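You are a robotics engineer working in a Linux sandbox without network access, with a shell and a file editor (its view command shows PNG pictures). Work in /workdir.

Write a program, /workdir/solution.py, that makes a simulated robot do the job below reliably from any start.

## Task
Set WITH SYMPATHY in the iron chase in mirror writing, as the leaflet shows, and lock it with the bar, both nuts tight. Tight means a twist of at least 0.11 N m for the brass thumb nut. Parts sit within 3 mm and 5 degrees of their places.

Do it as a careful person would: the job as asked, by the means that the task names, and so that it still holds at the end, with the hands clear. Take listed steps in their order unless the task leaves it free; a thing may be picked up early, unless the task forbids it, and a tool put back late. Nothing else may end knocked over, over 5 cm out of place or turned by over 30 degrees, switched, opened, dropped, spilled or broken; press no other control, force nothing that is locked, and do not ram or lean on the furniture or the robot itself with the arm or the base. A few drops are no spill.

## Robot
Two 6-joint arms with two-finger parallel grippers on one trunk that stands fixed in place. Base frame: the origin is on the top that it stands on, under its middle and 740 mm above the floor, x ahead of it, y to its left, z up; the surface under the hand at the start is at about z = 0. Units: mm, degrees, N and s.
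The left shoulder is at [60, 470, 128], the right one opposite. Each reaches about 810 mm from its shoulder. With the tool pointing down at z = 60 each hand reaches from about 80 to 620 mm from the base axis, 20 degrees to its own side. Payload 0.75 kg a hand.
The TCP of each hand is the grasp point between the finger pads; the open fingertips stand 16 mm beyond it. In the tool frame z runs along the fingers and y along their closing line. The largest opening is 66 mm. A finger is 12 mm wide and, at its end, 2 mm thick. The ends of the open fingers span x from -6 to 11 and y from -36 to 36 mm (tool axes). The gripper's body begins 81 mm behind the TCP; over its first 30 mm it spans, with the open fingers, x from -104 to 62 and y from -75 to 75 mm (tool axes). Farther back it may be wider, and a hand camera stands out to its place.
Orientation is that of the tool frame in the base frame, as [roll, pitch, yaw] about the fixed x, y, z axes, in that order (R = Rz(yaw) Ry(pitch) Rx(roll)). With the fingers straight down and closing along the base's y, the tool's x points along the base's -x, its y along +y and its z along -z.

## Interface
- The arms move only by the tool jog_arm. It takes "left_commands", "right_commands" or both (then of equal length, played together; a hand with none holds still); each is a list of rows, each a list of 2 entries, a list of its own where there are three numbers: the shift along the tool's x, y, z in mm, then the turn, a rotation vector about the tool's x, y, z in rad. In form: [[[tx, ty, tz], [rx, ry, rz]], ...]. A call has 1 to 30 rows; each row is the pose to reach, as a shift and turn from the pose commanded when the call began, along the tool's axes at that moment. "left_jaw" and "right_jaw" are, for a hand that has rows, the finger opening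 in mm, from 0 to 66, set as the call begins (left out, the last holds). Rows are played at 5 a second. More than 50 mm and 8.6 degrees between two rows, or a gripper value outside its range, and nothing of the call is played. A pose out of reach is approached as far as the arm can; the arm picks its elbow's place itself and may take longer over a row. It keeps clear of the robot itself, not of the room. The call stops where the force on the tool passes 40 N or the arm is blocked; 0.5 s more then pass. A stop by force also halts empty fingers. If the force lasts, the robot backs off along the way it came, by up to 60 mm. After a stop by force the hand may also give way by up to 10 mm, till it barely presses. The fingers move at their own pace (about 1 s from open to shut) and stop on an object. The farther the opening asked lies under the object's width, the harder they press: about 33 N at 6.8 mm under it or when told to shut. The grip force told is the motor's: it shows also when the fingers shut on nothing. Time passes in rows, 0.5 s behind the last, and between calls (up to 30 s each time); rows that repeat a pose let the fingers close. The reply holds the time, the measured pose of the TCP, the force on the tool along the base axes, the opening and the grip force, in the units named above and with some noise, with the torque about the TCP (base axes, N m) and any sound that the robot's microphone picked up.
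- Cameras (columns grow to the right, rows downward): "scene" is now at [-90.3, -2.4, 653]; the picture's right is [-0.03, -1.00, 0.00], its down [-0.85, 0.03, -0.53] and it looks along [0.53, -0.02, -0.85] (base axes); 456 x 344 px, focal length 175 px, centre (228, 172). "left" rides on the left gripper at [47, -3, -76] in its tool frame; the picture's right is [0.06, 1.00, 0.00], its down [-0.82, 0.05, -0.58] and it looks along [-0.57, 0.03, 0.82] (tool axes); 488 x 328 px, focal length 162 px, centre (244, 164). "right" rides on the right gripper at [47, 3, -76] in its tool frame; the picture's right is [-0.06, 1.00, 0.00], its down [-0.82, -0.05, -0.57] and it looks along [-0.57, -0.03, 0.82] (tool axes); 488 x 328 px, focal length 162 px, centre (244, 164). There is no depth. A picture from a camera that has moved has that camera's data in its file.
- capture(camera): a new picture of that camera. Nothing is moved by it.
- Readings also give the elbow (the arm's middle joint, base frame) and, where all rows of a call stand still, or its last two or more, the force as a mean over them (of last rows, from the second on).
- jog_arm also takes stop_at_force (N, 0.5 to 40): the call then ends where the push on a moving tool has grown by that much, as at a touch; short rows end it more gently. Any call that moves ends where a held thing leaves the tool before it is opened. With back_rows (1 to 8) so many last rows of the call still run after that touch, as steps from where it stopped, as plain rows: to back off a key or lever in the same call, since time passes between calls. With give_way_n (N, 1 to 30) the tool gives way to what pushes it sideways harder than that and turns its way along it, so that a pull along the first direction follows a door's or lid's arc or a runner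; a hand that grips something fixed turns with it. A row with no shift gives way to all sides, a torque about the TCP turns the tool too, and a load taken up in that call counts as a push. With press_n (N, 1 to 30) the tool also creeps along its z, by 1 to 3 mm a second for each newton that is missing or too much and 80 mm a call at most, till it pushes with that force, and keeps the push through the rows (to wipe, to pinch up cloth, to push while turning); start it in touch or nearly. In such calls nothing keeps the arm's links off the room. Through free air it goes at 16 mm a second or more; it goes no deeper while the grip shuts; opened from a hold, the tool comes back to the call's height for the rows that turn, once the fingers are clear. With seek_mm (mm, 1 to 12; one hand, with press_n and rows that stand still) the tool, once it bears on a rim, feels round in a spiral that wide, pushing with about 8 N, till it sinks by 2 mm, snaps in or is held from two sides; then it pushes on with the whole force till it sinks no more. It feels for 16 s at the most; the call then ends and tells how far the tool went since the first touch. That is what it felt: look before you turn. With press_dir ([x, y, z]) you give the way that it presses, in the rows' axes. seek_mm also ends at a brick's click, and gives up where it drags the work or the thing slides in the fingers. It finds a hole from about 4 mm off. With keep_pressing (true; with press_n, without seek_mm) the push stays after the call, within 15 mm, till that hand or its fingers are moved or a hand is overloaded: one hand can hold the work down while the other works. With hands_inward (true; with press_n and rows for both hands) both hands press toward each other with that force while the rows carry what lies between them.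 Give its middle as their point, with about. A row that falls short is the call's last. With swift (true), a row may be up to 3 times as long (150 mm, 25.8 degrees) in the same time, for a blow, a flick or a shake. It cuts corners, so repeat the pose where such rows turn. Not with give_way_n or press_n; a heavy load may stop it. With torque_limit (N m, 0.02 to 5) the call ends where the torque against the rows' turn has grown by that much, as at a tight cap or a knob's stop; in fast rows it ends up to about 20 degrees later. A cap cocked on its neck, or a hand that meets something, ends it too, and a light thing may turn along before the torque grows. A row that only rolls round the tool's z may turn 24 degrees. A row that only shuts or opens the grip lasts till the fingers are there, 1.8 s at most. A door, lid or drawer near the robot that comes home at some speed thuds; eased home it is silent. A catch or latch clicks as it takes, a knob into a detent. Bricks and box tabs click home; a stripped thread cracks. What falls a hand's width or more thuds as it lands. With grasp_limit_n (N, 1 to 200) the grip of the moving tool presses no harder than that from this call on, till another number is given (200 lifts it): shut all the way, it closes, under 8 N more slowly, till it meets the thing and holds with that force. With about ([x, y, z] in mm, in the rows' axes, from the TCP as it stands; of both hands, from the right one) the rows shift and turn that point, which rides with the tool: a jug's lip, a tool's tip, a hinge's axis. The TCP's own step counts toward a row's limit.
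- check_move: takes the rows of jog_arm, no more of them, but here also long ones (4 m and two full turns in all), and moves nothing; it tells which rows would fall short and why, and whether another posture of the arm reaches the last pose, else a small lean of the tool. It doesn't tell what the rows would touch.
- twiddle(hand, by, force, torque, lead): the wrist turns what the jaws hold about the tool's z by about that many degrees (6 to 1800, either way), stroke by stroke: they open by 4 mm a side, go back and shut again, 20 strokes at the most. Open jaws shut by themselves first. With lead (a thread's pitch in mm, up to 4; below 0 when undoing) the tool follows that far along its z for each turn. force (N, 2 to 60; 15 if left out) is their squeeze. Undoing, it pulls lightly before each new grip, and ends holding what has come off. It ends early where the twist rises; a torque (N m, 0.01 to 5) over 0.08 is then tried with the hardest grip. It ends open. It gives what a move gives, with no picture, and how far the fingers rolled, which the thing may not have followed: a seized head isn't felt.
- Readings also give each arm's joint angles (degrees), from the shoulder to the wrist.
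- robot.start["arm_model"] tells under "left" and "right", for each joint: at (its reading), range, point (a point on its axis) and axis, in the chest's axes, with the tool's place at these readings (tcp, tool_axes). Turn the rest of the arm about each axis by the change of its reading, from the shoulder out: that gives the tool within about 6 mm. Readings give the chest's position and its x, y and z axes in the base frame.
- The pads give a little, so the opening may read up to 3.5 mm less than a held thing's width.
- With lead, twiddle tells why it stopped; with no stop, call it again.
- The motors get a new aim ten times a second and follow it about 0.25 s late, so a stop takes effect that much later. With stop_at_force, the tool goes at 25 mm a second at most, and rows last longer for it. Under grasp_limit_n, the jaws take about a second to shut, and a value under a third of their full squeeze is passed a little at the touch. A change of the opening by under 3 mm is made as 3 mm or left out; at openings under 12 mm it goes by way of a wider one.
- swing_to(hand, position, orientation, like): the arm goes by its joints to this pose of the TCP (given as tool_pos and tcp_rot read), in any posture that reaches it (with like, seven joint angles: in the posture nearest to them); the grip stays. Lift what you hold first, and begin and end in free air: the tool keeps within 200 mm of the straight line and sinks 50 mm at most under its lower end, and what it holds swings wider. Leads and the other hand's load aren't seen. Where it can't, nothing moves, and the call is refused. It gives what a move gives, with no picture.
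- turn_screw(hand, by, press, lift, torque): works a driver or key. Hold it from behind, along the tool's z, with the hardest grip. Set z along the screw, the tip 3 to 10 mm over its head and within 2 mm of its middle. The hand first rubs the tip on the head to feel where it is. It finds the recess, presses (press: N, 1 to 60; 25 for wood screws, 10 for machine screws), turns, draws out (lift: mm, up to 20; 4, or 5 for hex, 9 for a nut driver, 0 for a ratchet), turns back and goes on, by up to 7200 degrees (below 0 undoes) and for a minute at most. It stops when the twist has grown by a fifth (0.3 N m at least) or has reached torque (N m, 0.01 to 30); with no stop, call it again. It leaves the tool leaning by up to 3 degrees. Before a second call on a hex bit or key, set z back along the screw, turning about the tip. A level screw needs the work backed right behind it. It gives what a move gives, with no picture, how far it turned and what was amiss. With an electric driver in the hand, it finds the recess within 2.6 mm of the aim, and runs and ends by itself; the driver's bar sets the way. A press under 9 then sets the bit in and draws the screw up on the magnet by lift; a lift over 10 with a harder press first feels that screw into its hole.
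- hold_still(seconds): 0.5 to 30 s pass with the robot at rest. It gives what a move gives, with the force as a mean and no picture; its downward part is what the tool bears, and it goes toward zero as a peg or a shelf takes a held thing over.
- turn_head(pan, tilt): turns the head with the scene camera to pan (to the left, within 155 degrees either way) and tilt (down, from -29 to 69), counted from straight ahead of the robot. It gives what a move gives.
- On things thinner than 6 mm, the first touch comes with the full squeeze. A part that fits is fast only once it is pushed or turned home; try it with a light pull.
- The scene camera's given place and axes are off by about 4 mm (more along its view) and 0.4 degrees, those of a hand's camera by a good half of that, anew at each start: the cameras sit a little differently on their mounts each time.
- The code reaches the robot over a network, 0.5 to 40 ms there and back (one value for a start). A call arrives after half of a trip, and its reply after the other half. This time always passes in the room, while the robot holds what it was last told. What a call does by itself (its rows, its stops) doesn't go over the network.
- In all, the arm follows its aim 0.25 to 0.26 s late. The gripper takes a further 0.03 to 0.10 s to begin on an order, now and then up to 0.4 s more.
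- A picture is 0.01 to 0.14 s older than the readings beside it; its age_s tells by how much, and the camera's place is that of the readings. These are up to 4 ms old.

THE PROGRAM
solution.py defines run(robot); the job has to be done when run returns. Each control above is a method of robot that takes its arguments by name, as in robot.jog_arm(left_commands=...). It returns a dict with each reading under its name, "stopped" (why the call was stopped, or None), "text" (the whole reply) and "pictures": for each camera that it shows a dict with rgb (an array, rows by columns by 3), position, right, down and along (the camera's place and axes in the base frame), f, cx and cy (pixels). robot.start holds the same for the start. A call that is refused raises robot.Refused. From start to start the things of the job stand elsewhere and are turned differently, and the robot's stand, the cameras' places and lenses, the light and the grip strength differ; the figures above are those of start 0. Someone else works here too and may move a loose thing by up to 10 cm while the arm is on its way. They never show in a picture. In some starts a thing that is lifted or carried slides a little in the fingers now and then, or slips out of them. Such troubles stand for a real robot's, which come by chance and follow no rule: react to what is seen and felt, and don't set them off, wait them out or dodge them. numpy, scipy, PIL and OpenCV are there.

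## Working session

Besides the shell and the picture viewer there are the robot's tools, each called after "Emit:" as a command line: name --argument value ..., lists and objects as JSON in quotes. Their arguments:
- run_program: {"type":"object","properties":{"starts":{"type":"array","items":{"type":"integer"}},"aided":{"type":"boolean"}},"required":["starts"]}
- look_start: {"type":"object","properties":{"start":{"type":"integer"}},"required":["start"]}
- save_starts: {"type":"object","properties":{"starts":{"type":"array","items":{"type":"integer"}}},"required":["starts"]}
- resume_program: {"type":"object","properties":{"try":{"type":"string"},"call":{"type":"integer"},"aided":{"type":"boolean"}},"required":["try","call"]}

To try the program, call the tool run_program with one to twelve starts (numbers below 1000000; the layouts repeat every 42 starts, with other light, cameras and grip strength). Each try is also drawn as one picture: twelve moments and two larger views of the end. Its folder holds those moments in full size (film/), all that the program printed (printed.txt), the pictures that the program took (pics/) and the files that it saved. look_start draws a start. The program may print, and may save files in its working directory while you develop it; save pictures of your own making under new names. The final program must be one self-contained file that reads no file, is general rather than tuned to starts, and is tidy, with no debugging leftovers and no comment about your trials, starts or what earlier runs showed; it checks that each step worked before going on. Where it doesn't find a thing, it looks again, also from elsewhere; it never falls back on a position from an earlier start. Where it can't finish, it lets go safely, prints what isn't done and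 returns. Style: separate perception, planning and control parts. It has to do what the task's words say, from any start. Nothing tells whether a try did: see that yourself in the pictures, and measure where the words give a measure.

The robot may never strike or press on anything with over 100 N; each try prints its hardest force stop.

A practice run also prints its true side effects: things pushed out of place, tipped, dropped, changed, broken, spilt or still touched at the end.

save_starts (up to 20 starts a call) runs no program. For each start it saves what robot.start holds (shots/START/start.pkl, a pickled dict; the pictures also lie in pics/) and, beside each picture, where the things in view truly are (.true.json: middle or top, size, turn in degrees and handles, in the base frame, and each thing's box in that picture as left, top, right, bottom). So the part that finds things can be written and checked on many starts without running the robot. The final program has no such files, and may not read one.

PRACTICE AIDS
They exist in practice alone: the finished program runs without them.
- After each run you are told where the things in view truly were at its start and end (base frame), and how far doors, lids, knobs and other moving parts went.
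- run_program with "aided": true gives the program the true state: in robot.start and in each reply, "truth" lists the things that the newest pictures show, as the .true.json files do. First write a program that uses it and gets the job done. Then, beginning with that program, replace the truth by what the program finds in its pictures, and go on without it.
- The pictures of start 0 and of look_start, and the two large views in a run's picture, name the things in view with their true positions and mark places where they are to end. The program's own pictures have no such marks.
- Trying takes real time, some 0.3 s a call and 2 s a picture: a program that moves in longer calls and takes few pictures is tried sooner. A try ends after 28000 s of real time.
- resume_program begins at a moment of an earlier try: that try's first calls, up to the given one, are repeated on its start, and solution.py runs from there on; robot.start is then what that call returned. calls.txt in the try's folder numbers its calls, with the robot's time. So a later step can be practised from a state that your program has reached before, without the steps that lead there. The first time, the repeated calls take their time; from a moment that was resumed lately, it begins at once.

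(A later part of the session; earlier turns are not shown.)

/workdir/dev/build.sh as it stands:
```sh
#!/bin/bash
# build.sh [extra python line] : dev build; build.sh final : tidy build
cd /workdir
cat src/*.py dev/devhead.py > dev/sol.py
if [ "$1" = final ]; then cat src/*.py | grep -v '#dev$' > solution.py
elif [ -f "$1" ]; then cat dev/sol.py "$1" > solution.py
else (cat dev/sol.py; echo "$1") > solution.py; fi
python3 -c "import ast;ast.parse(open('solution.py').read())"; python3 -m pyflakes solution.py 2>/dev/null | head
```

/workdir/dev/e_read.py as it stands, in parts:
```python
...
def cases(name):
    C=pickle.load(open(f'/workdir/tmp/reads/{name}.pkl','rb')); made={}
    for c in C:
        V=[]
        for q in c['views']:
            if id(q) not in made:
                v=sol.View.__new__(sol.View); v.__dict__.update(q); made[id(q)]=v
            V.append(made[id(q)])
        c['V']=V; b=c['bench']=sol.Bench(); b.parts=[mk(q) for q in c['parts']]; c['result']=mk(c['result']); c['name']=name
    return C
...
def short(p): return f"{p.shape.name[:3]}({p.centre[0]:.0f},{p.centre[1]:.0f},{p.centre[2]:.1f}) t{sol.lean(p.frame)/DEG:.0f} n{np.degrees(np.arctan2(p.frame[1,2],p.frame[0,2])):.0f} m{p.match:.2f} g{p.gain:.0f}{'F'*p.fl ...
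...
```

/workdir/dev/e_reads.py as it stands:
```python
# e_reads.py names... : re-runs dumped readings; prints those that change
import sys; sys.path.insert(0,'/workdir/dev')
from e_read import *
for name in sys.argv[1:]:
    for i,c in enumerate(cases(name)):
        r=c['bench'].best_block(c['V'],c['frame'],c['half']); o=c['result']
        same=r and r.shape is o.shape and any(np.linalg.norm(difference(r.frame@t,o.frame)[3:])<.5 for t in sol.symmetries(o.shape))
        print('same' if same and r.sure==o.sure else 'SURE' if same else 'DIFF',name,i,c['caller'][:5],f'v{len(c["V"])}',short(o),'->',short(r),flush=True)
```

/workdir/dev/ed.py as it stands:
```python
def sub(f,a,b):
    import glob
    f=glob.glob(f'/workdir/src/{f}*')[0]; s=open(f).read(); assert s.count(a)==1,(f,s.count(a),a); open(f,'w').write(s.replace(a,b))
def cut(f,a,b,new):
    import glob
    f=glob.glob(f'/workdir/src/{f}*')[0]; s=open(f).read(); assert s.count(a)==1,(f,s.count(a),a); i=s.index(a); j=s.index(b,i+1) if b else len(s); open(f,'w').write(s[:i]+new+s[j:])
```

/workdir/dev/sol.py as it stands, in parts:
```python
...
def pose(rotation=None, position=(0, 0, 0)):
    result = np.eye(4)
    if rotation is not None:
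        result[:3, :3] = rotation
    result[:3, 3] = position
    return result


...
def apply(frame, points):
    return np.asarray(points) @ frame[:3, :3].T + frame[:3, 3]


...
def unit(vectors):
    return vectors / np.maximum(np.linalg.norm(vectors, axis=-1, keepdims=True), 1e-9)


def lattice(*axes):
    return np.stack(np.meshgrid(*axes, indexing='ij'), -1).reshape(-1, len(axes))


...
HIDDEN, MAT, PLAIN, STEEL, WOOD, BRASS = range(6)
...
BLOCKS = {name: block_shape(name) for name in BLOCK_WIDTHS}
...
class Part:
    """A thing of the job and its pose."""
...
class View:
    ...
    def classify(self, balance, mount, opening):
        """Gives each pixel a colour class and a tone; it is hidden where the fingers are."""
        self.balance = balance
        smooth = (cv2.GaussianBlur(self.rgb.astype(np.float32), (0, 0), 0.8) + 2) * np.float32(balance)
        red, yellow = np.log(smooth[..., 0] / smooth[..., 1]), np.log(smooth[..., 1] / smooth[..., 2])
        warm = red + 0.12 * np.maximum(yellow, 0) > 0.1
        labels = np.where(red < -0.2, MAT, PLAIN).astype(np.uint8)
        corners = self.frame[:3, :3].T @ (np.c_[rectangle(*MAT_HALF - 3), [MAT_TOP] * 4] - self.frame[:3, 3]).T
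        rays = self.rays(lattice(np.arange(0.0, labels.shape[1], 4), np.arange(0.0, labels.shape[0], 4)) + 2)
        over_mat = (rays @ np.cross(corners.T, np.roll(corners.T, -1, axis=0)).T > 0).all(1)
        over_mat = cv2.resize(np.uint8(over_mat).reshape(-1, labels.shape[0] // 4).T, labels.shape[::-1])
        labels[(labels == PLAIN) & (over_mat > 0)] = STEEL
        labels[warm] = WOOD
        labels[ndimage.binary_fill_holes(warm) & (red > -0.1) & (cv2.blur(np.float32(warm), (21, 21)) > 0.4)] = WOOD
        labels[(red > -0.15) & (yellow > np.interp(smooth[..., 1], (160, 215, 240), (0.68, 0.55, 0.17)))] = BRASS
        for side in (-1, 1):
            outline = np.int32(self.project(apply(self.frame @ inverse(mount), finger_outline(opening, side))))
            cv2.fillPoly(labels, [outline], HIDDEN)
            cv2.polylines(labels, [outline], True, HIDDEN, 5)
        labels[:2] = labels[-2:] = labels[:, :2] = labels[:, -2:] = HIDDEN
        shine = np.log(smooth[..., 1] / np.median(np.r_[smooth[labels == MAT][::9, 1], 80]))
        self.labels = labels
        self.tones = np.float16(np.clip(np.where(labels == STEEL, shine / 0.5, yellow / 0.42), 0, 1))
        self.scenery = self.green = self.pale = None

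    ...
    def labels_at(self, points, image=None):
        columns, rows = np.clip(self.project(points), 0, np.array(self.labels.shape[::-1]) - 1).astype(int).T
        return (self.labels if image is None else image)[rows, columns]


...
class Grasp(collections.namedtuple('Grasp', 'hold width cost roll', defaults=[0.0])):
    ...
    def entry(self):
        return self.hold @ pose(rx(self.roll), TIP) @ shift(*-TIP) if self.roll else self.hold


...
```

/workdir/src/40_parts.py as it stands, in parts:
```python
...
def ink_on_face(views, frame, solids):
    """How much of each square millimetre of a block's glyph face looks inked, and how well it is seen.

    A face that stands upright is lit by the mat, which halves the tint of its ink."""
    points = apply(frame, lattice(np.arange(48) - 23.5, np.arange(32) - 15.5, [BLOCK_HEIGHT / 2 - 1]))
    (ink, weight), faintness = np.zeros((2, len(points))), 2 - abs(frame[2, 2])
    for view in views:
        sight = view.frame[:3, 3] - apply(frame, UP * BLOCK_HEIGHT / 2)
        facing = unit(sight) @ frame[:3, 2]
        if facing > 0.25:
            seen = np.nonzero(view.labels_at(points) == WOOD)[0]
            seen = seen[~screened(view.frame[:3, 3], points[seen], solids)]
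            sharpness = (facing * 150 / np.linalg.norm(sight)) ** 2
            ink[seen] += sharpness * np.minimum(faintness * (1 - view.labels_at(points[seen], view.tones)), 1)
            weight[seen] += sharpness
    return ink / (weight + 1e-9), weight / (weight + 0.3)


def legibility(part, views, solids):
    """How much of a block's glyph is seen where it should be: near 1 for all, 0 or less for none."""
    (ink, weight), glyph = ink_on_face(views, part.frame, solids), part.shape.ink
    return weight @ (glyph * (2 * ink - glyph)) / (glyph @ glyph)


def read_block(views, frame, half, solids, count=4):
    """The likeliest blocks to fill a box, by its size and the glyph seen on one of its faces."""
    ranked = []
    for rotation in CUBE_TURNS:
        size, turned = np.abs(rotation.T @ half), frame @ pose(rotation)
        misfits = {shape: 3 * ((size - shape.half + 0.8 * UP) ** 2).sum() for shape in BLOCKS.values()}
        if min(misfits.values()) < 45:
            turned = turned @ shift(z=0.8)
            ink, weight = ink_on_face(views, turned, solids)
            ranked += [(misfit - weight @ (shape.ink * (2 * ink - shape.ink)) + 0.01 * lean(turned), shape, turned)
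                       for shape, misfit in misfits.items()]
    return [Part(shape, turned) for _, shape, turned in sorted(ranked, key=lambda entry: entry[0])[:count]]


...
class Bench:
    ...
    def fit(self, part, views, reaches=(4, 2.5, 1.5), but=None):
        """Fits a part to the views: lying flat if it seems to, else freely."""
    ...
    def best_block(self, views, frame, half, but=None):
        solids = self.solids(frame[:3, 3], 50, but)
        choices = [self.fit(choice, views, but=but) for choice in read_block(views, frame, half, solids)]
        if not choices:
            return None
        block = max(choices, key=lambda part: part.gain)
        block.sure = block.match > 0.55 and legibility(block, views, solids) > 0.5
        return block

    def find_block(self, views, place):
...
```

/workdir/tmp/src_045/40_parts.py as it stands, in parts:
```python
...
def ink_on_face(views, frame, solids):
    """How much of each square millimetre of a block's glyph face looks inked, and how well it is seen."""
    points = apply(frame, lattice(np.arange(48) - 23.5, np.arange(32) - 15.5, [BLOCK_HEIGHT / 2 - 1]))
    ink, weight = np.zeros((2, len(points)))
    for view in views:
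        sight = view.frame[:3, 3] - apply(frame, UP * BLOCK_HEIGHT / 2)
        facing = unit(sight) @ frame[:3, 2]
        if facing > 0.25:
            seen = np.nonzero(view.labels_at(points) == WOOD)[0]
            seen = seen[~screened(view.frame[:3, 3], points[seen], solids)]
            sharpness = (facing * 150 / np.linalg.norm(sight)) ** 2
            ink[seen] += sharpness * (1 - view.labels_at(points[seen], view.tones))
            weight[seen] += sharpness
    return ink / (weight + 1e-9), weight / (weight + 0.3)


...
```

```bash
cd /workdir && cp tmp/reads.log tmp/reads_A.log && cp tmp/src_045/40_parts.py src/40_parts.py && python3 - <<'E'
import sys; sys.path.insert(0,'/workdir/dev')
from ed import *
sub('40','''def read_block(views, frame, half, solids, count=4):
    """The likeliest blocks to fill a box, by its size and the glyph seen on one of its faces."""
''','''def read_block(views, frame, half, solids):
    """The blocks that may fill a box, the likeliest first, by its size and the glyph seen on one of its faces."""
''')
sub('40','''sorted(ranked, key=lambda entry: entry[0])[:count]]''','''sorted(ranked, key=lambda entry: entry[0])]''')
sub('40','''        solids = self.solids(frame[:3, 3], 50, but)
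        choices = [self.fit(choice, views, but=but) for choice in read_block(views, frame, half, solids)]
        if not choices:
            return None
        block = max(choices, key=lambda part: part.gain)
        block.sure = block.match > 0.55 and legibility(block, views, solids) > 0.5
        return block
''','''        """The block that best fills a box. A glyph in the shade shows little ink, so in doubt each face is tried."""
        solids, block = self.solids(frame[:3, 3], 50, but), None
        ranked = read_block(views, frame, half, solids)
        faces = [tuple(np.round(choice.frame[:3, 2] @ frame[:3, :3])) for choice in ranked]
        others = [choice for index, choice in enumerate(ranked) if index > 3 and faces[:index].count(faces[index]) < 3]
        for choices in (ranked[:4], others):
            if choices and not (block and block.sure):
                fits = [self.fit(choice, views, but=but) for choice in choices]
                block = max(filter(None, [block] + fits), key=lambda part: part.gain)
                block.sure = block.match > 0.55 and legibility(block, views, solids) > 0.5
        return block
''')
E
dev/build.sh; time (ls tmp/reads | sed 's/.pkl//' | xargs -P2 -n12 python3 dev/e_reads.py > tmp/reads.log 2>&1); cut -c1-4 tmp/reads.log | sort | uniq -c; grep DIFF tmp/reads.log | cut -c6- | sed 's/_start/ /'| head -150
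```

```text
     81 DIFF
    275 same
044 2020 0 find_ v7 A(-177,183,9.8) t179 n-34 m0.79 g118? -> A(-177,183,9.8) t179 n-34 m0.79 g118?
044 2020 1 study v8 H(-177,183,11.0) t90 n147 m0.61 g102F? -> H(-176,182,10.5) t178 n-95 m0.72 g140?
044 2020 2 find_ v8 H(-177,182,11.0) t90 n147 m0.61 g100F? -> Y(-175,182,11.5) t180 n-71 m0.67 g114F?
044 2020 5 find_ v4 Y(-69,197,21.3) t180 n10 m0.74 g80? -> H(-70,198,21.9) t90 n148 m0.69 g82F?
044 2022 1 find_ v7 Y(-172,-373,10.4) t90 n-147 m0.83 g162F? -> Y(-171,-372,9.1) t179 n-119 m0.88 g170?
045 3002 2 find_ v7 I(28,201,16.9) t90 n16 m0.63 g33F? -> S(28,201,20.0) t90 n17 m0.70 g36F?
044 2022 6 study v8 H(-172,-373,9.3) t179 n-109 m0.72 g155? -> Y(-172,-373,10.4) t90 n-147 m0.83 g198F?
045 3002 5 read_ v1 W(-92,324,25.4) t90 n121 m0.74 g18F? -> A(-91,325,29.7) t176 n41 m0.81 g22?
044 2022 11 study v4 H(-66,-153,22.5) t180 n-123 m0.68 g76F? -> Y(-65,-154,23.6) t89 n-59 m0.80 g117?
044 2022 13 read_ v1 A(-44,177,22.5) t180 n-156 m0.77 g21F? -> Y(-44,176,21.4) t90 n-120 m0.92 g27F?
044 2023 3 find_ v7 H(-168,-128,11.0) t90 n147 m0.70 g116F? -> A(-168,-128,10.0) t179 n-65 m0.81 g130?
044 2023 4 find_ v7 W(-152,303,19.5) t14 n178 m0.46 g35? -> W(-151,304,17.1) t167 n-15 m0.54 g44?
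044 2023 5 find_ v7 I(91,164,22.5) t0 n142 m0.48 g20F? -> S(92,164,22.5) t0 n143 m0.58 g67F?
045 3009 5 read_ v1 P(1,-250,20.8) t90 n-179 m0.71 g13F? -> T(1,-250,23.4) t89 n-179 m0.83 g17?
045 3009 6 find_ v3 Y(8,-315,25.9) t90 n41 m0.47 g9F? -> A(9,-316,25.9) t90 n-49 m0.51 g13F?
044 2023 23 read_ v1 A(-67,176,22.5) t180 n45 m0.90 g27F? -> T(-68,176,24.9) t106 n30 m0.80 g28?
045 3009 7 find_ v3 S(12,-314,20.0) t90 n-52 m0.72 g38F? -> Y(10,-314,22.5) t0 n-107 m0.83 g62F?
044 2023 25 find_ v4 Y(-67,176,21.3) t180 n-84 m0.73 g89? -> H(-68,176,21.9) t90 n-150 m0.76 g118F?
046 3013 0 find_ v7 P(163,-271,9.7) t90 n26 m0.82 g129F? -> T(160,-272,9.4) t90 n-155 m0.75 g129F?
046 3016 0 find_ v7 H(-166,244,10.9) t90 n171 m0.76 g125F? -> H(-165,244,9.8) t179 n-12 m0.80 g127?
046 3016 5 find_ v4 H(-47,200,21.0) t179 n36 m0.77 g99? -> H(-48,199,21.9) t90 n-151 m0.83 g133F?
044 2028 7 read_ v1 M(-69,201,24.5) t90 n150 m0.75 g21F? -> A(-69,201,27.0) t180 n-144 m0.89 g28?
044 2028 8 find_ v3 W(-118,-112,25.5) t90 n-29 m0.49 g13F? -> A(-118,-112,27.2) t173 n65 m0.54 g22?
044 2028 13 study v4 H(43,-250,21.2) t180 n-103 m0.79 g89? -> H(43,-251,21.9) t90 n-90 m0.73 g103F?
046 3018 14 read_ v1 A(-46,248,22.5) t180 n-154 m0.75 g20F? -> H(-45,251,24.6) t179 n115 m0.83 g24?
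046 3018 17 find_ v4 Y(-44,199,21.1) t180 n45 m0.81 g104? -> H(-45,198,21.9) t90 n-148 m0.80 g125F?
044 2035 3 read_ v1 S(-44,174,20.0) t90 n1 m0.74 g14F? -> T(-46,174,20.4) t90 n-179 m0.75 g14F?
047 3024 2 find_ v5 I(-127,-406,14.9) t90 n-9 m0.54 g5F? -> S(-127,-404,14.9) t90 n-9 m0.58 g11F?
047 3025 0 find_ v6 A(-101,419,11.5) t180 n-64 m0.74 g75F? -> A(-101,419,11.4) t90 n88 m0.82 g110F?
047 3025 1 find_ v7 H(-168,-354,10.0) t179 n-34 m0.75 g130? -> H(-169,-353,10.9) t90 n178 m0.70 g130F?
047 3025 5 find_ v8 A(-168,-354,9.9) t179 n-26 m0.76 g172? -> H(-169,-353,11.0) t90 n178 m0.80 g202F?
047 3025 8 find_ v4 Y(-44,-200,21.2) t180 n-148 m0.78 g97? -> H(-45,-199,21.9) t90 n151 m0.83 g133F?
047 3028 1 study v8 A(-177,183,11.4) t90 n148 m0.56 g70F? -> H(-176,183,9.8) t179 n-22 m0.80 g162?
047 3028 2 find_ v8 H(-177,183,10.9) t90 n148 m0.72 g135F? -> H(-176,183,9.8) t179 n-18 m0.80 g160?
047 3028 5 find_ v4 Y(-67,199,21.2) t180 n28 m0.75 g81? -> H(-68,200,21.9) t90 n150 m0.74 g96F?
046 3023 14 read_ v1 S(20,-276,20.0) t90 n-150 m0.87 g23F? -> T(22,-275,20.5) t90 n30 m0.87 g23F?
046 3023 15 find_ v3 P(22,-274,20.7) t90 n30 m0.77 g51F? -> A(23,-274,18.1) t179 n6 m0.78 g55?
046 3023 16 study v6 A(22,-274,17.4) t180 n6 m0.70 g85? -> S(23,-274,20.0) t90 n30 m0.73 g145F?
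046 3023 17 find_ v6 Y(21,-275,17.3) t180 n-122 m0.82 g113? -> S(23,-274,20.0) t90 n30 m0.71 g135F?
046 3023 20 study v8 Y(21,-275,17.3) t180 n113 m0.85 g154? -> S(22,-274,20.0) t90 n30 m0.72 g186F?
046 3023 21 find_ v8 Y(21,-275,17.3) t180 n136 m0.83 g147? -> S(22,-274,20.0) t90 n30 m0.71 g184F?
047 3030 2 find_ v7 I(3,169,22.0) t95 n-113 m0.53 g14? -> S(3,173,18.1) t87 n65 m0.63 g32?
046 3023 23 find_ v4 P(-92,-325,20.8) t90 n180 m0.62 g66F? -> T(-92,-325,21.1) t90 n-180 m0.67 g78?
047 3030 4 study v8 A(-170,124,10.0) t179 n-6 m0.75 g169? -> H(-170,124,11.0) t90 n-174 m0.77 g174F?
047 3030 5 find_ v8 A(-170,124,10.0) t179 n-6 m0.75 g170? -> H(-170,124,11.0) t90 n-174 m0.77 g175F?
047 3030 6 study v8 H(-170,-373,11.5) t180 n-160 m0.48 g34F? -> Y(-172,-373,10.4) t90 n-147 m0.85 g185F?
047 3030 7 find_ v8 P(-170,-372,11.5) t180 n-116 m0.54 g58F? -> Y(-172,-373,10.4) t90 n-147 m0.85 g185F?
047 3030 9 study v8 H(-170,124,9.9) t179 n12 m0.76 g181? -> H(-170,124,10.9) t90 n-174 m0.75 g185F?
047 3030 10 find_ v8 H(-170,124,9.9) t179 n4 m0.76 g182? -> H(-170,124,10.9) t90 n-174 m0.74 g184F?
047 3030 11 read_ v1 H(-68,175,22.5) t180 n152 m0.93 g29F? -> Y(-70,174,23.8) t106 n29 m0.90 g37?
047 3030 13 study v4 A(-45,201,21.1) t180 n35 m0.78 g107? -> H(-45,201,21.9) t90 n-150 m0.77 g121F?
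047 3030 14 find_ v4 Y(-44,202,21.2) t180 n-49 m0.75 g93? -> H(-45,201,21.9) t90 n-150 m0.77 g122F?
047 3030 15 study v7 A(-45,201,21.0) t179 n37 m0.76 g181? -> H(-45,201,21.9) t90 n-150 m0.77 g223F?
047 3030 16 find_ v7 P(-44,202,21.0) t180 n32 m0.68 g136? -> H(-45,201,21.9) t90 n-150 m0.77 g222F?
047 3030 19 read_ v1 A(-42,229,23.1) t93 n-151 m0.89 g29? -> H(-41,229,22.0) t90 n30 m0.72 g31F?
047 3030 20 study v4 H(-42,228,21.3) t180 n73 m0.69 g83? -> Y(-41,229,22.3) t89 n28 m0.66 g87?
047 3030 21 find_ v4 P(-42,228,21.1) t179 n24 m0.60 g56? -> H(-41,229,22.0) t90 n29 m0.71 g114F?
047 3030 22 read_ v1 A(-48,199,22.5) t180 n89 m0.92 g32F? -> H(-48,198,24.2) t87 n-120 m0.93 g32?
047 3030 25 read_ v1 A(-69,175,22.5) t180 n-89 m0.89 g27F? -> T(-70,175,24.9) t106 n30 m0.83 g29?
047 3030 26 study v4 A(-70,175,21.1) t180 n14 m0.76 g100? -> H(-70,175,22.0) t90 n-149 m0.78 g137F?
047 3030 27 find_ v4 P(-69,176,21.1) t179 n32 m0.70 g79? -> Y(-70,175,22.4) t90 n-150 m0.71 g101?
047 3030 28 study v7 H(-69,175,21.1) t179 n26 m0.72 g162? -> H(-70,175,22.0) t90 n-150 m0.78 g242F?
047 3030 29 find_ v7 P(-69,176,21.2) t180 n87 m0.64 g118? -> Y(-70,175,22.3) t90 n-150 m0.69 g167?
047 3030 30 read_ v1 H(-70,-151,22.5) t0 n173 m0.53 g14F? -> H(-70,-151,21.9) t90 n120 m0.86 g27F?
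047 3030 32 study v6 H(-68,-154,22.5) t180 n-85 m0.70 g109F? -> Y(-69,-152,23.6) t90 n120 m0.77 g150?
047 3030 34 read_ v1 A(-95,-174,22.5) t180 n-99 m0.62 g14F? -> Y(-95,-174,21.4) t90 n90 m0.87 g27F?
047 3031 2 find_ v7 A(-167,-128,11.5) t180 n108 m0.67 g68F? -> H(-168,-128,10.9) t90 n146 m0.70 g85F?
047 3031 16 find_ v4 P(-48,275,22.5) t180 n60 m0.50 g28F? -> Y(-47,276,24.0) t88 n61 m0.60 g69?
047 3031 18 study v4 H(-47,228,21.1) t179 n93 m0.70 g85? -> H(-47,227,21.9) t90 n-121 m0.70 g113F?
047 3031 19 find_ v4 P(-46,229,21.2) t177 n81 m0.63 g63? -> H(-47,227,21.9) t90 n-121 m0.70 g111F?
047 3031 23 study v4 A(-46,252,21.1) t180 n95 m0.73 g92? -> H(-46,251,21.9) t90 n-155 m0.70 g110F?
047 3031 24 find_ v4 P(-45,252,21.1) t178 n44 m0.64 g64? -> Y(-46,252,22.2) t90 n-155 m0.65 g84?
047 3031 25 study v7 A(-46,252,21.1) t179 n61 m0.70 g150? -> H(-46,251,21.9) t90 n-155 m0.70 g191F?
047 3031 26 find_ v7 P(-45,252,21.0) t179 n4 m0.59 g94? -> Y(-46,252,22.2) t90 n-155 m0.65 g148?
047 3031 27 find_ v7 P(-45,252,21.1) t179 n18 m0.59 g93? -> Y(-46,252,22.2) t90 n-155 m0.65 g148?
047 3031 28 find_ v7 P(-45,252,21.1) t179 n12 m0.59 g93? -> Y(-46,252,22.2) t90 n-155 m0.66 g150?
047 3031 34 study v4 H(-24,352,21.0) t179 n38 m0.75 g96? -> H(-25,351,21.9) t90 n-150 m0.77 g118F?
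047 3031 35 find_ v4 Y(-24,352,21.2) t180 n17 m0.78 g102? -> H(-25,351,21.9) t90 n-150 m0.77 g119F?
047 3031 36 study v7 Y(-24,352,21.2) t180 n53 m0.77 g180? -> H(-25,351,21.9) t90 n-150 m0.74 g218F?
047 3032 4 read_ v1 P(92,-101,20.8) t90 n90 m0.84 g18F? -> T(92,-104,20.5) t90 n-90 m0.83 g22F?
047 3034 4 find_ v7 I(-161,-209,10.6) t71 n46 m0.60 g3? -> S(-161,-209,10.6) t71 n43 m0.71 g8?
real	0m53.298s
user	1m24.094s
sys	0m0.437s
```

```bash
cd /workdir && cp tmp/src_045/40_parts.py src/40_parts.py && grep -n "\.tones" src/* | cut -c1-170 && python3 - <<'E'
import sys; sys.path.insert(0,'/workdir/dev')
from ed import *
sub('30','''        self.tones = np.float16(np.clip(np.where(labels == STEEL, shine / 0.5, yellow / 0.42), 0, 1))
''','''        self.tints = np.float16(yellow / 0.42)
        self.tones = np.float16(np.clip(np.where(labels == STEEL, shine / 0.5, self.tints), 0, 1))
''')
sub('40','''    """How much of each square millimetre of a block's glyph face looks inked, and how well it is seen."""
''','''    """How much of each square millimetre of a block's glyph face looks inked, and how well it is seen.

    Ink is less yellow than the wood of the same face; in the shade, light from the mat tints both."""
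''')
sub('40','''            sharpness = (facing * 150 / np.linalg.norm(sight)) ** 2
            ink[seen] += sharpness * (1 - view.labels_at(points[seen], view.tones))
''','''            sharpness = (facing * 150 / np.linalg.norm(sight)) ** 2
            tints = view.labels_at(points[seen], view.tints)
            wood = max(np.percentile(np.r_[tints, 0], 85) - 0.2, 1)
            ink[seen] += sharpness * np.clip(wood - tints, 0, 1)
''')
s=open('/workdir/dev/e_read.py').read()
s=s.replace("made[id(q)]=v\n","made[id(q)]=v\n                sm=(cv2.GaussianBlur(v.rgb.astype(np.float32),(0,0),0.8)+2)*np.float32(v.balance); v.tints=np.float16(np.log(sm[...,1]/sm[...,2])/.42)\n")
open('/workdir/dev/e_read.py','w').write(s)
E
dev/build.sh; time (ls tmp/reads | sed 's/.pkl//' | xargs -P2 -n12 python3 dev/e_reads.py > tmp/reads.log 2>&1); cut -c1-4 tmp/reads.log | sort | uniq -c; grep 'DIFF\|SURE' tmp/reads.log | sed 's/_start/ /'| head -100
```

```text
src/30_camera.py:62:        self.tones = np.float16(np.clip(np.where(labels == STEEL, shine / 0.5, yellow / 0.42), 0, 1))
src/40_parts.py:49:    known &= view.tones > ndimage.minimum_filter(tones, 3) - 0.35
src/40_parts.py:50:    known &= view.tones < ndimage.maximum_filter(tones, 3) + 0.35
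src/40_parts.py:52:    result.labels = np.where(known, np.where(np.abs(view.tones - shape.tone) < 0.4, HIDDEN, MAT), view.labels)
src/40_parts.py:200:            ink[seen] += sharpness * (1 - view.labels_at(points[seen], view.tones))
      3 DIFF
     11 SURE
    342 same
SURE 045 3010 2 study v8 Y(94,-317,22.5) t0 n-163 m0.76 g212F? -> Y(94,-317,22.5) t0 n-163 m0.76 g212F
SURE 045 3010 3 find_ v8 Y(94,-317,22.5) t0 n-162 m0.76 g212F? -> Y(94,-317,22.5) t0 n-162 m0.76 g212F
SURE 046 3014 1 find_ v7 S(-22,134,22.5) t0 n-166 m0.84 g183F? -> S(-22,134,22.5) t0 n-166 m0.84 g183F
SURE 044 2031 0 find_ v7 Y(94,-294,22.5) t0 n88 m0.83 g188F? -> Y(94,-294,22.5) t0 n88 m0.83 g188F
SURE 044 2031 4 study v8 Y(94,-294,22.5) t0 n159 m0.80 g238F? -> Y(94,-294,22.5) t0 n159 m0.80 g238F
SURE 044 2031 5 find_ v8 Y(94,-294,22.5) t0 n159 m0.80 g238F? -> Y(94,-294,22.5) t0 n159 m0.80 g238F
SURE 047 3024 0 find_ v7 T(-36,157,22.5) t0 n165 m0.87 g184F? -> T(-36,157,22.5) t0 n165 m0.87 g184F
SURE 047 3029 3 study v8 T(-54,198,22.5) t0 n-89 m0.74 g201F? -> T(-54,198,22.5) t0 n-89 m0.74 g201F
SURE 047 3029 4 find_ v8 T(-54,198,22.5) t0 n-93 m0.74 g200F? -> T(-54,198,22.5) t0 n-93 m0.74 g200F
DIFF 046 3023 21 find_ v8 Y(21,-275,17.3) t180 n136 m0.83 g147? -> S(22,-274,20.0) t90 n30 m0.71 g184F?
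DIFF 047 3030 13 study v4 A(-45,201,21.1) t180 n35 m0.78 g107? -> H(-45,201,21.9) t90 n-150 m0.77 g121F?
DIFF 047 3030 15 study v7 A(-45,201,21.0) t179 n37 m0.76 g181? -> H(-45,201,21.9) t90 n-150 m0.77 g223F?
SURE 047 3035 2 study v8 T(79,-290,22.5) t0 n-95 m0.73 g174F? -> T(79,-290,22.5) t0 n-95 m0.73 g174F
SURE 047 3035 3 find_ v8 T(79,-290,22.5) t0 n-109 m0.74 g175F? -> T(79,-290,22.5) t0 n-109 m0.74 g175F
real	0m19.957s
user	0m31.823s
sys	0m0.413s
```

```bash
cd /workdir && cat > tmp/t1.py <<'E'
import sys; sys.path.insert(0,'/workdir/dev')
from e_read import *
rows=[]
for name,idx in (('047_start3031',(18,23,34,8,0)),('047_start3028',(2,5)),('045_start3003',(0,)),('047_start3033',(0,))):
  C=cases(name)
  for i in idx:
    c=C[i]; solids=c['bench'].solids(c['frame'][:3,3],50); H=sol.BLOCKS['H'] if c['result'].shape.name!='T' else sol.BLOCKS['T']; L=[]
    for r in sol.CUBE_TURNS:
        T=c['frame']@pose(r)
        if abs(np.abs(r.T@c['half'])[1]-14.9)<1.5 and abs(T[2,2])<.3 and T[2,0]+T[2,1]>0:
            p=c['bench'].fit(sol.Part(H,T),c['V']); L.append(p)
    for p in sorted(L,key=lambda p:-p.gain)[:2]:
        print(name,i,short(p),'leg',round(sol.legibility(p,c['V'],solids),2),end=': ')
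        pts=apply(p.frame,sol.lattice(np.arange(48)-23.5,np.arange(32)-15.5,[10.5])); face=(np.abs(sol.lattice(np.arange(48)-23.5,np.arange(32)-15.5))<H.half[:2]-1).all(1)
        for v in c['V']:
            s=v.frame[:3,3]-p.centre; f=sol.unit(s)@p.frame[:3,2]
            if f>.25:
                t=v.labels_at(pts,v.tints).astype(float); lab=v.labels_at(pts); g=face&(H.ink>.7); w=face&(H.ink<.2)
                if (lab[face]!=0).mean()>.5: print(f'[f{f:.2f} d{np.linalg.norm(s):.0f} ink {np.median(t[g]):.2f} wood {np.median(t[w]):.2f} W{(lab[g]==4).mean():.1f}]',end='')
        print()
E
python3 tmp/t1.py
```

```text
047_start3031 18 H(-47,227,21.9) t90 n-121 m0.69 g109F? leg -0.06: [f0.59 d132 ink 0.40 wood 1.40 W0.3][f0.52 d147 ink 0.68 wood 1.26 W0.5]
047_start3031 18 H(-47,228,22.0) t90 n59 m0.38 g-7F? leg -0.63: [f0.78 d157 ink 1.25 wood 1.18 W1.0]
047_start3031 23 H(-46,251,21.9) t90 n-155 m0.70 g110F? leg -0.12: [f0.46 d134 ink 0.72 wood 0.99 W0.8][f0.65 d134 ink 0.53 wood 1.35 W0.6]
047_start3031 23 H(-44,252,22.0) t90 n25 m0.62 g80F? leg -0.44: [f0.31 d165 ink 0.80 wood 0.90 W0.5][f0.60 d139 ink 1.22 wood 1.27 W0.8]
047_start3031 34 H(-25,351,21.9) t90 n-150 m0.77 g118F? leg -0.11: [f0.53 d136 ink 0.65 wood 1.01 W0.7]
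047_start3031 34 H(-23,353,21.9) t90 n30 m0.63 g86F? leg -0.62: [f0.66 d139 ink 1.12 wood 1.11 W0.9][f0.52 d133 ink 1.05 wood 1.07 W0.9]
047_start3031 8 H(-168,-128,11.0) t90 n147 m0.72 g136F? leg 0.45: [f0.62 d156 ink -0.03 wood 1.07 W1.0]
047_start3031 8 H(-166,-130,11.0) t90 n-34 m0.57 g95F? leg -0.22: [f0.74 d338 ink 1.12 wood 1.16 W1.0][f0.47 d391 ink 0.85 wood 0.85 W0.9][f0.44 d422 ink 0.64 wood 0.78 W0.7][f0.40 d139 ink 0.67 wood 0.73 W1.0][f0.47 d138 ink 0.83 wood 0.83 W1.0]
047_start3031 0 H(-170,76,14.9) t90 n176 m0.72 g102F? leg 0.0: [f0.28 d199 ink 0.43 wood 0.42 W1.0]
047_start3031 0 H(-167,76,14.9) t90 n-4 m0.56 g70F? leg -0.19: [f0.37 d208 ink 0.74 wood 0.72 W1.0][f0.56 d259 ink 0.97 wood 0.94 W1.0][f0.87 d386 ink 0.89 wood 1.12 W1.0]
047_start3028 2 H(-177,183,10.9) t90 n148 m0.72 g136F? leg 0.0: 
047_start3028 2 H(-175,182,10.9) t90 n-32 m0.54 g90F? leg -0.23: [f0.85 d371 ink 1.03 wood 1.01 W1.0][f0.77 d390 ink 0.97 wood 0.96 W1.0][f0.84 d414 ink 0.99 wood 0.99 W1.0][f0.52 d157 ink 0.84 wood 0.85 W1.0][f0.45 d152 ink 0.75 wood 0.76 W1.0][f0.43 d147 ink 0.80 wood 0.78 W1.0]
047_start3028 5 H(-68,200,21.9) t90 n150 m0.72 g92F? leg -0.0: [f0.53 d143 ink 0.60 wood 1.06 W0.8]
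047_start3028 5 H(-66,198,21.9) t90 n-30 m0.63 g68F? leg -0.49: [f0.59 d136 ink 1.10 wood 1.08 W0.9]
045_start3003 0 T(-169,113,14.9) t90 n179 m0.83 g122F? leg 0.0: [f0.26 d188 ink 0.63 wood 0.68 W1.0]
045_start3003 0 T(-166,113,14.9) t90 n-1 m0.69 g103F? leg -0.38: [f0.34 d217 ink 0.76 wood 0.62 W1.0][f0.78 d356 ink 1.20 wood 1.11 W1.0][f0.86 d381 ink 1.24 wood 1.12 W1.0]
047_start3033 0 T(-168,135,14.9) t90 n156 m0.87 g116F? leg 0.0: 
047_start3033 0 T(-166,134,14.9) t90 n-25 m0.68 g95F? leg -0.46: [f0.80 d315 ink 1.09 wood 0.81 W1.0][f0.79 d343 ink 1.08 wood 0.93 W1.0][f0.59 d353 ink 0.95 wood 0.61 W1.0][f0.77 d384 ink 1.06 wood 0.82 W1.0]
```

```bash
cd /workdir && python3 - <<'E'
import sys; sys.path.insert(0,'/workdir/dev')
from ed import *
sub('40','''    Ink is less yellow than the wood of the same face; in the shade, light from the mat tints both."""
''','''    Ink is less yellow than the wood of the same face; on an upright face, in the shade, by half as much."""
''')
sub('40','''    ink, weight = np.zeros((2, len(points)))
''','''    (ink, weight), level = np.zeros((2, len(points))), abs(frame[2, 2])
''')
sub('40','''            wood = max(np.percentile(np.r_[tints, 0], 85) - 0.2, 1)
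            ink[seen] += sharpness * np.clip(wood - tints, 0, 1)
''','''            wood = max(np.percentile(np.r_[tints, 0], 80) - 0.15 * level, level)
            ink[seen] += sharpness * np.clip((2 - level) * (wood - tints), 0, 1)
''')
E
dev/build.sh; time (ls tmp/reads | sed 's/.pkl//' | xargs -P2 -n12 python3 dev/e_reads.py > tmp/reads.log 2>&1); cut -c1-4 tmp/reads.log | sort | uniq -c; grep 'DIFF' tmp/reads.log | sed 's/_start/ /'| cut -c6-; grep SURE tmp/reads.log | grep -v ' t0 ' | sed 's/_start/ /'; echo; grep same tmp/reads.log | grep -v read_ | grep ' t1[78]' | sed 's/_start/ /;s/->.*//' | cut -c6-
```

```text
     57 DIFF
     34 SURE
    265 same
044 2020 0 find_ v7 A(-177,183,9.8) t179 n-34 m0.79 g118? -> H(-177,183,11.0) t90 n148 m0.68 g98F?
045 3001 0 find_ v7 S(-160,55,8.9) t90 n179 m0.81 g129F? -> S(-160,55,8.9) t90 n179 m0.80 g128F?
044 2020 2 find_ v8 H(-177,182,11.0) t90 n147 m0.61 g100F? -> A(-177,183,11.4) t90 n147 m0.60 g94F?
044 2020 5 find_ v4 Y(-69,197,21.3) t180 n10 m0.74 g80? -> H(-70,198,21.9) t90 n147 m0.71 g88F?
044 2022 1 find_ v7 Y(-172,-373,10.4) t90 n-147 m0.83 g162F? -> Y(-172,-373,10.4) t90 n-147 m0.83 g162F?
045 3003 0 find_ v7 T(-169,113,14.9) t90 n179 m0.84 g124F? -> P(-169,113,14.9) t90 n179 m0.77 g106F?
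044 2023 0 find_ v7 H(-170,77,14.9) t90 n177 m0.72 g111F? -> A(-170,76,14.9) t90 n177 m0.65 g84F?
045 3005 4 find_ v8 H(-170,-185,10.9) t90 n-125 m0.70 g172F? -> W(-170,-185,14.9) t90 n-125 m0.38 g-13F?
045 3006 0 find_ v7 Y(24,-418,15.3) t11 n-104 m0.50 g43? -> A(26,-418,13.4) t92 n-16 m0.48 g26?
044 2023 19 study v4 H(-44,274,21.2) t179 n1 m0.81 g112? -> H(-45,274,21.9) t90 n-179 m0.75 g121F?
044 2023 20 find_ v4 H(-44,274,21.2) t179 n1 m0.81 g113? -> H(-45,274,21.9) t90 n-179 m0.75 g122F?
045 3009 6 find_ v3 Y(8,-315,25.9) t90 n41 m0.47 g9F? -> H(6,-317,25.9) t90 n-138 m0.33 g-11F?
044 2023 25 find_ v4 Y(-67,176,21.3) t180 n-84 m0.73 g89? -> H(-68,176,21.9) t90 n-150 m0.78 g123F?
044 2028 13 study v4 H(43,-250,21.2) t180 n-103 m0.79 g89? -> H(43,-251,21.9) t90 n-90 m0.73 g103F?
046 3016 5 find_ v4 H(-47,200,21.0) t179 n36 m0.77 g99? -> H(-48,199,21.9) t90 n-151 m0.83 g133F?
044 2028 14 find_ v4 Y(43,-249,21.2) t179 n-95 m0.78 g85? -> H(43,-251,21.9) t90 n-90 m0.73 g102F?
046 3018 2 find_ v7 T(-158,212,8.0) t88 n-150 m0.84 g111? -> T(-156,214,7.9) t92 n30 m0.65 g86?
046 3018 17 find_ v4 Y(-44,199,21.1) t180 n45 m0.81 g104? -> H(-45,198,21.9) t90 n-148 m0.80 g125F?
046 3022 0 find_ v7 S(-168,175,14.9) t90 n-167 m0.79 g127F? -> P(-165,177,14.9) t90 n12 m0.53 g58F?
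047 3025 8 find_ v4 Y(-44,-200,21.2) t180 n-148 m0.78 g97? -> H(-45,-199,21.9) t90 n151 m0.83 g133F?
047 3026 2 find_ v7 Y(-92,-430,10.4) t90 n-50 m0.76 g144F? -> P(-92,-430,9.8) t90 n-50 m0.68 g110F?
047 3028 1 study v8 A(-177,183,11.4) t90 n148 m0.56 g70F? -> H(-175,182,10.9) t90 n-32 m0.54 g90F?
047 3028 2 find_ v8 H(-177,183,10.9) t90 n148 m0.72 g135F? -> H(-175,182,10.9) t90 n-32 m0.54 g91F?
047 3028 5 find_ v4 Y(-67,199,21.2) t180 n28 m0.75 g81? -> H(-68,200,21.9) t90 n150 m0.74 g96F?
046 3023 16 study v6 A(22,-274,17.4) t180 n6 m0.70 g85? -> S(23,-274,20.0) t90 n30 m0.73 g145F?
046 3023 17 find_ v6 Y(21,-275,17.3) t180 n-122 m0.82 g113? -> S(23,-274,20.0) t90 n30 m0.73 g144F?
046 3023 20 study v8 Y(21,-275,17.3) t180 n113 m0.85 g154? -> S(22,-274,20.0) t90 n30 m0.72 g186F
046 3023 21 find_ v8 Y(21,-275,17.3) t180 n136 m0.83 g147? -> S(22,-274,20.0) t90 n30 m0.71 g184F
047 3030 9 study v8 H(-170,124,9.9) t179 n12 m0.76 g181? -> A(-171,123,10.6) t88 n-174 m0.76 g190?
047 3030 10 find_ v8 H(-170,124,9.9) t179 n4 m0.76 g182? -> A(-171,123,10.6) t88 n-174 m0.75 g189?
047 3030 13 study v4 A(-45,201,21.1) t180 n35 m0.78 g107? -> H(-45,201,21.9) t90 n-150 m0.77 g121F?
047 3030 14 find_ v4 Y(-44,202,21.2) t180 n-49 m0.75 g93? -> H(-45,201,21.9) t90 n-150 m0.77 g122F?
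047 3030 15 study v7 A(-45,201,21.0) t179 n37 m0.76 g181? -> H(-45,201,21.9) t90 n-150 m0.77 g223F?
047 3030 16 find_ v7 P(-44,202,21.0) t180 n32 m0.68 g136? -> H(-45,201,21.9) t90 n-150 m0.77 g222F?
047 3030 18 find_ v8 Y(-171,-372,9.6) t180 n-75 m0.84 g201? -> P(-172,-373,11.0) t91 n-147 m0.80 g196?
047 3030 19 read_ v1 A(-42,229,23.1) t93 n-151 m0.89 g29? -> Y(-41,229,23.3) t89 n30 m0.64 g22?
047 3030 20 study v4 H(-42,228,21.3) t180 n73 m0.69 g83? -> H(-41,229,22.0) t90 n29 m0.72 g120F?
047 3030 21 find_ v4 P(-42,228,21.1) t179 n24 m0.60 g56? -> H(-41,229,22.0) t90 n29 m0.72 g120F?
047 3030 26 study v4 A(-70,175,21.1) t180 n14 m0.76 g100? -> H(-70,175,22.0) t90 n-149 m0.78 g137F?
047 3030 27 find_ v4 P(-69,176,21.1) t179 n32 m0.70 g79? -> H(-70,175,22.0) t90 n-149 m0.77 g136F?
047 3030 28 study v7 H(-69,175,21.1) t179 n26 m0.72 g162? -> H(-70,175,22.0) t90 n-150 m0.78 g242F?
047 3030 29 find_ v7 P(-69,176,21.2) t180 n87 m0.64 g118? -> H(-70,175,22.0) t90 n-150 m0.78 g244F?
047 3031 13 study v4 H(-46,225,21.3) t179 n-113 m0.72 g83? -> H(-46,226,22.0) t90 n150 m0.67 g81F?
047 3031 18 study v4 H(-47,228,21.1) t179 n93 m0.70 g85? -> H(-47,227,21.9) t90 n-121 m0.70 g113F?
047 3031 19 find_ v4 P(-46,229,21.2) t177 n81 m0.63 g63? -> H(-47,227,21.9) t90 n-121 m0.71 g114F?
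047 3031 23 study v4 A(-46,252,21.1) t180 n95 m0.73 g92? -> W(-46,251,25.9) t90 n-155 m0.37 g-11F?
047 3031 24 find_ v4 P(-45,252,21.1) t178 n44 m0.64 g64? -> W(-46,251,25.9) t90 n-155 m0.36 g-14F?
047 3031 25 study v7 A(-46,252,21.1) t179 n61 m0.70 g150? -> W(-46,251,25.9) t90 n-155 m0.37 g-18F?
047 3031 26 find_ v7 P(-45,252,21.0) t179 n4 m0.59 g94? -> W(-46,251,25.9) t90 n-155 m0.37 g-19F?
047 3031 27 find_ v7 P(-45,252,21.1) t179 n18 m0.59 g93? -> H(-46,251,21.9) t90 n-155 m0.70 g194F?
047 3031 28 find_ v7 P(-45,252,21.1) t179 n12 m0.59 g93? -> H(-46,251,21.9) t90 n-155 m0.70 g194F?
047 3031 34 study v4 H(-24,352,21.0) t179 n38 m0.75 g96? -> H(-25,351,21.9) t90 n-150 m0.77 g118F?
047 3031 35 find_ v4 Y(-24,352,21.2) t180 n17 m0.78 g102? -> W(-25,351,25.9) t90 n-149 m0.39 g-1F?
047 3031 36 study v7 Y(-24,352,21.2) t180 n53 m0.77 g180? -> W(-25,351,25.9) t90 n-149 m0.37 g-19F?
047 3031 37 find_ v7 Y(-24,352,21.2) t180 n53 m0.78 g181? -> W(-25,352,25.9) t90 n-149 m0.36 g-25F?
047 3033 0 find_ v7 T(-168,135,14.9) t90 n156 m0.86 g117F? -> P(-166,134,14.9) t90 n-25 m0.64 g88F?
047 3033 1 find_ v7 P(156,-242,11.5) t180 n-162 m0.48 g21F? -> A(157,-244,11.4) t90 n-68 m0.39 g-2F?
SURE 044 2022 9 study v4 H(-70,199,21.9) t90 n180 m0.78 g113F? -> H(-70,199,21.9) t90 n180 m0.78 g113F
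SURE 044 2022 10 find_ v4 H(-70,199,21.9) t90 n180 m0.79 g114F? -> H(-70,199,21.9) t90 n180 m0.79 g114F
SURE 045 3005 3 study v8 H(-170,-185,10.9) t90 n-125 m0.70 g172F? -> H(-170,-185,10.9) t90 n-125 m0.70 g172F
SURE 044 2023 17 study v4 H(-48,197,21.9) t90 n115 m0.82 g125F? -> H(-48,197,21.9) t90 n115 m0.82 g125F
SURE 044 2023 18 find_ v4 H(-48,197,21.9) t90 n115 m0.82 g125F? -> H(-48,197,21.9) t90 n115 m0.82 g125F
SURE 044 2024 11 study v4 P(45,-275,20.8) t90 n120 m0.81 g127F? -> P(45,-275,20.8) t90 n120 m0.81 g127F
SURE 044 2024 12 find_ v4 P(45,-275,20.8) t90 n120 m0.82 g128F? -> P(45,-275,20.8) t90 n120 m0.82 g128F
SURE 046 3015 0 find_ v7 A(-165,342,11.4) t90 n-135 m0.78 g187F? -> A(-165,342,11.4) t90 n-135 m0.78 g187F
SURE 044 2028 11 find_ v6 H(-118,-113,29.1) t90 n-29 m0.80 g174? -> H(-118,-113,29.1) t90 n-29 m0.80 g174
SURE 046 3018 6 study v8 A(-165,373,14.9) t90 n-159 m0.63 g138F? -> A(-165,373,14.9) t90 n-159 m0.63 g138F
SURE 046 3018 7 find_ v8 A(-165,374,14.9) t90 n-159 m0.63 g138F? -> A(-165,374,14.9) t90 n-159 m0.63 g138F
SURE 046 3018 10 study v8 H(-169,23,11.0) t90 n149 m0.71 g186F? -> H(-169,23,11.0) t90 n149 m0.71 g186F
SURE 046 3018 11 find_ v8 H(-169,23,11.0) t90 n149 m0.71 g186F? -> H(-169,23,11.0) t90 n149 m0.71 g186F
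SURE 046 3023 12 study v8 P(-170,-130,9.8) t90 n-160 m0.69 g160F? -> P(-170,-130,9.8) t90 n-160 m0.69 g160F
SURE 046 3023 13 find_ v8 P(-170,-130,9.8) t90 n-160 m0.69 g159F? -> P(-170,-130,9.8) t90 n-160 m0.69 g159F
SURE 046 3023 18 study v8 P(-170,-130,9.8) t90 n-160 m0.69 g182F? -> P(-170,-130,9.8) t90 n-160 m0.69 g182F
SURE 046 3023 19 find_ v8 P(-170,-130,9.8) t90 n-160 m0.69 g183F? -> P(-170,-130,9.8) t90 n-160 m0.69 g183F
SURE 047 3031 8 study v8 H(-168,-128,11.0) t90 n147 m0.72 g137F? -> H(-168,-128,11.0) t90 n147 m0.72 g137F
SURE 047 3031 9 find_ v8 H(-168,-128,11.0) t90 n147 m0.72 g138F? -> H(-168,-128,11.0) t90 n147 m0.72 g138F
SURE 047 3033 3 study v8 T(-168,135,14.9) t90 n155 m0.72 g140F? -> T(-168,135,14.9) t90 n155 m0.72 g140F
SURE 047 3033 4 find_ v8 T(-168,135,14.9) t90 n155 m0.72 g141F? -> T(-168,135,14.9) t90 n155 m0.72 g141F

044 2022 0 find_ v7 H(-170,124,9.8) t179 n-0 m0.82 g127? 
044 2022 2 find_ v7 but(-159,-224,11.5) t180 n-2 m0.51 g36F? 
044 2022 6 study v8 H(-172,-373,9.3) t179 n-109 m0.72 g155? 
044 2022 7 find_ v8 Y(-171,-372,9.3) t179 n-120 m0.84 g201? 
044 2022 11 study v4 H(-66,-153,22.5) t180 n-123 m0.68 g76F? 
044 2022 12 find_ v4 Y(-65,-153,22.5) t180 n-74 m0.91 g132F? 
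044 2023 1 find_ v7 H(-130,-429,8.3) t178 n-94 m0.84 g119? 
044 2023 21 study v4 H(-23,252,22.5) t180 n-79 m0.87 g125F? 
044 2023 22 find_ v4 Y(-23,251,22.5) t180 n57 m0.77 g94F? 
044 2024 8 study v4 P(71,-251,22.5) t180 n-59 m0.84 g119F? 
044 2024 9 find_ v4 T(71,-251,22.5) t180 n-59 m0.75 g95F? 
044 2024 14 study v4 A(-44,250,22.5) t180 n-17 m0.92 g135F? 
044 2024 15 find_ v4 H(-44,249,22.5) t180 n30 m0.80 g106F? 
047 3025 0 find_ v6 A(-101,419,11.5) t180 n-64 m0.74 g75F? 
047 3025 1 find_ v7 H(-168,-354,10.0) t179 n-34 m0.75 g130? 
047 3025 5 find_ v8 A(-168,-354,9.9) t179 n-26 m0.76 g172? 
047 3028 0 find_ v7 A(-176,183,9.8) t179 n25 m0.75 g91? 
047 3030 0 find_ v7 A(-170,124,10.4) t180 n-71 m0.81 g150? 
047 3030 4 study v8 A(-170,124,10.0) t179 n-6 m0.75 g169? 
046 3023 25 find_ v3 T(3,-306,22.5) t180 n-27 m0.87 g66F? 
047 3030 5 find_ v8 A(-170,124,10.0) t179 n-6 m0.75 g170? 
046 3023 26 study v6 T(3,-305,22.5) t180 n-101 m0.71 g109F? 
047 3030 6 study v8 H(-170,-373,11.5) t180 n-160 m0.48 g34F? 
046 3023 27 find_ v6 S(3,-305,22.5) t180 n-117 m0.86 g162F? 
047 3030 7 find_ v8 P(-170,-372,11.5) t180 n-116 m0.54 g58F? 
047 3030 23 study v4 H(-48,199,22.5) t180 n-10 m0.89 g130F? 
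047 3030 24 find_ v4 Y(-48,198,22.5) t180 n47 m0.76 g94F? 
047 3030 32 study v6 H(-68,-154,22.5) t180 n-85 m0.70 g109F? 
047 3030 33 find_ v6 Y(-68,-153,22.5) t180 n-93 m0.88 g168F? 
047 3031 2 find_ v7 A(-167,-128,11.5) t180 n108 m0.67 g68F? 
047 3031 15 study v4 H(-48,275,22.5) t180 n69 m0.81 g116F? 
047 3031 16 find_ v4 P(-48,275,22.5) t180 n60 m0.50 g28F? 
047 3031 17 find_ v4 H(-48,275,22.5) t180 n63 m0.81 g115F? 
047 3031 20 study v4 H(-44,202,22.5) t180 n132 m0.82 g119F? 
047 3031 21 find_ v4 Y(-44,201,22.5) t180 n67 m0.68 g78F? 
047 3031 38 study v4 H(-70,275,22.5) t180 n71 m0.82 g116F? 
047 3031 39 find_ v4 Y(-70,276,22.5) t180 n67 m0.68 g75F? 
real	0m18.898s
user	0m30.230s
sys	0m0.382s
```

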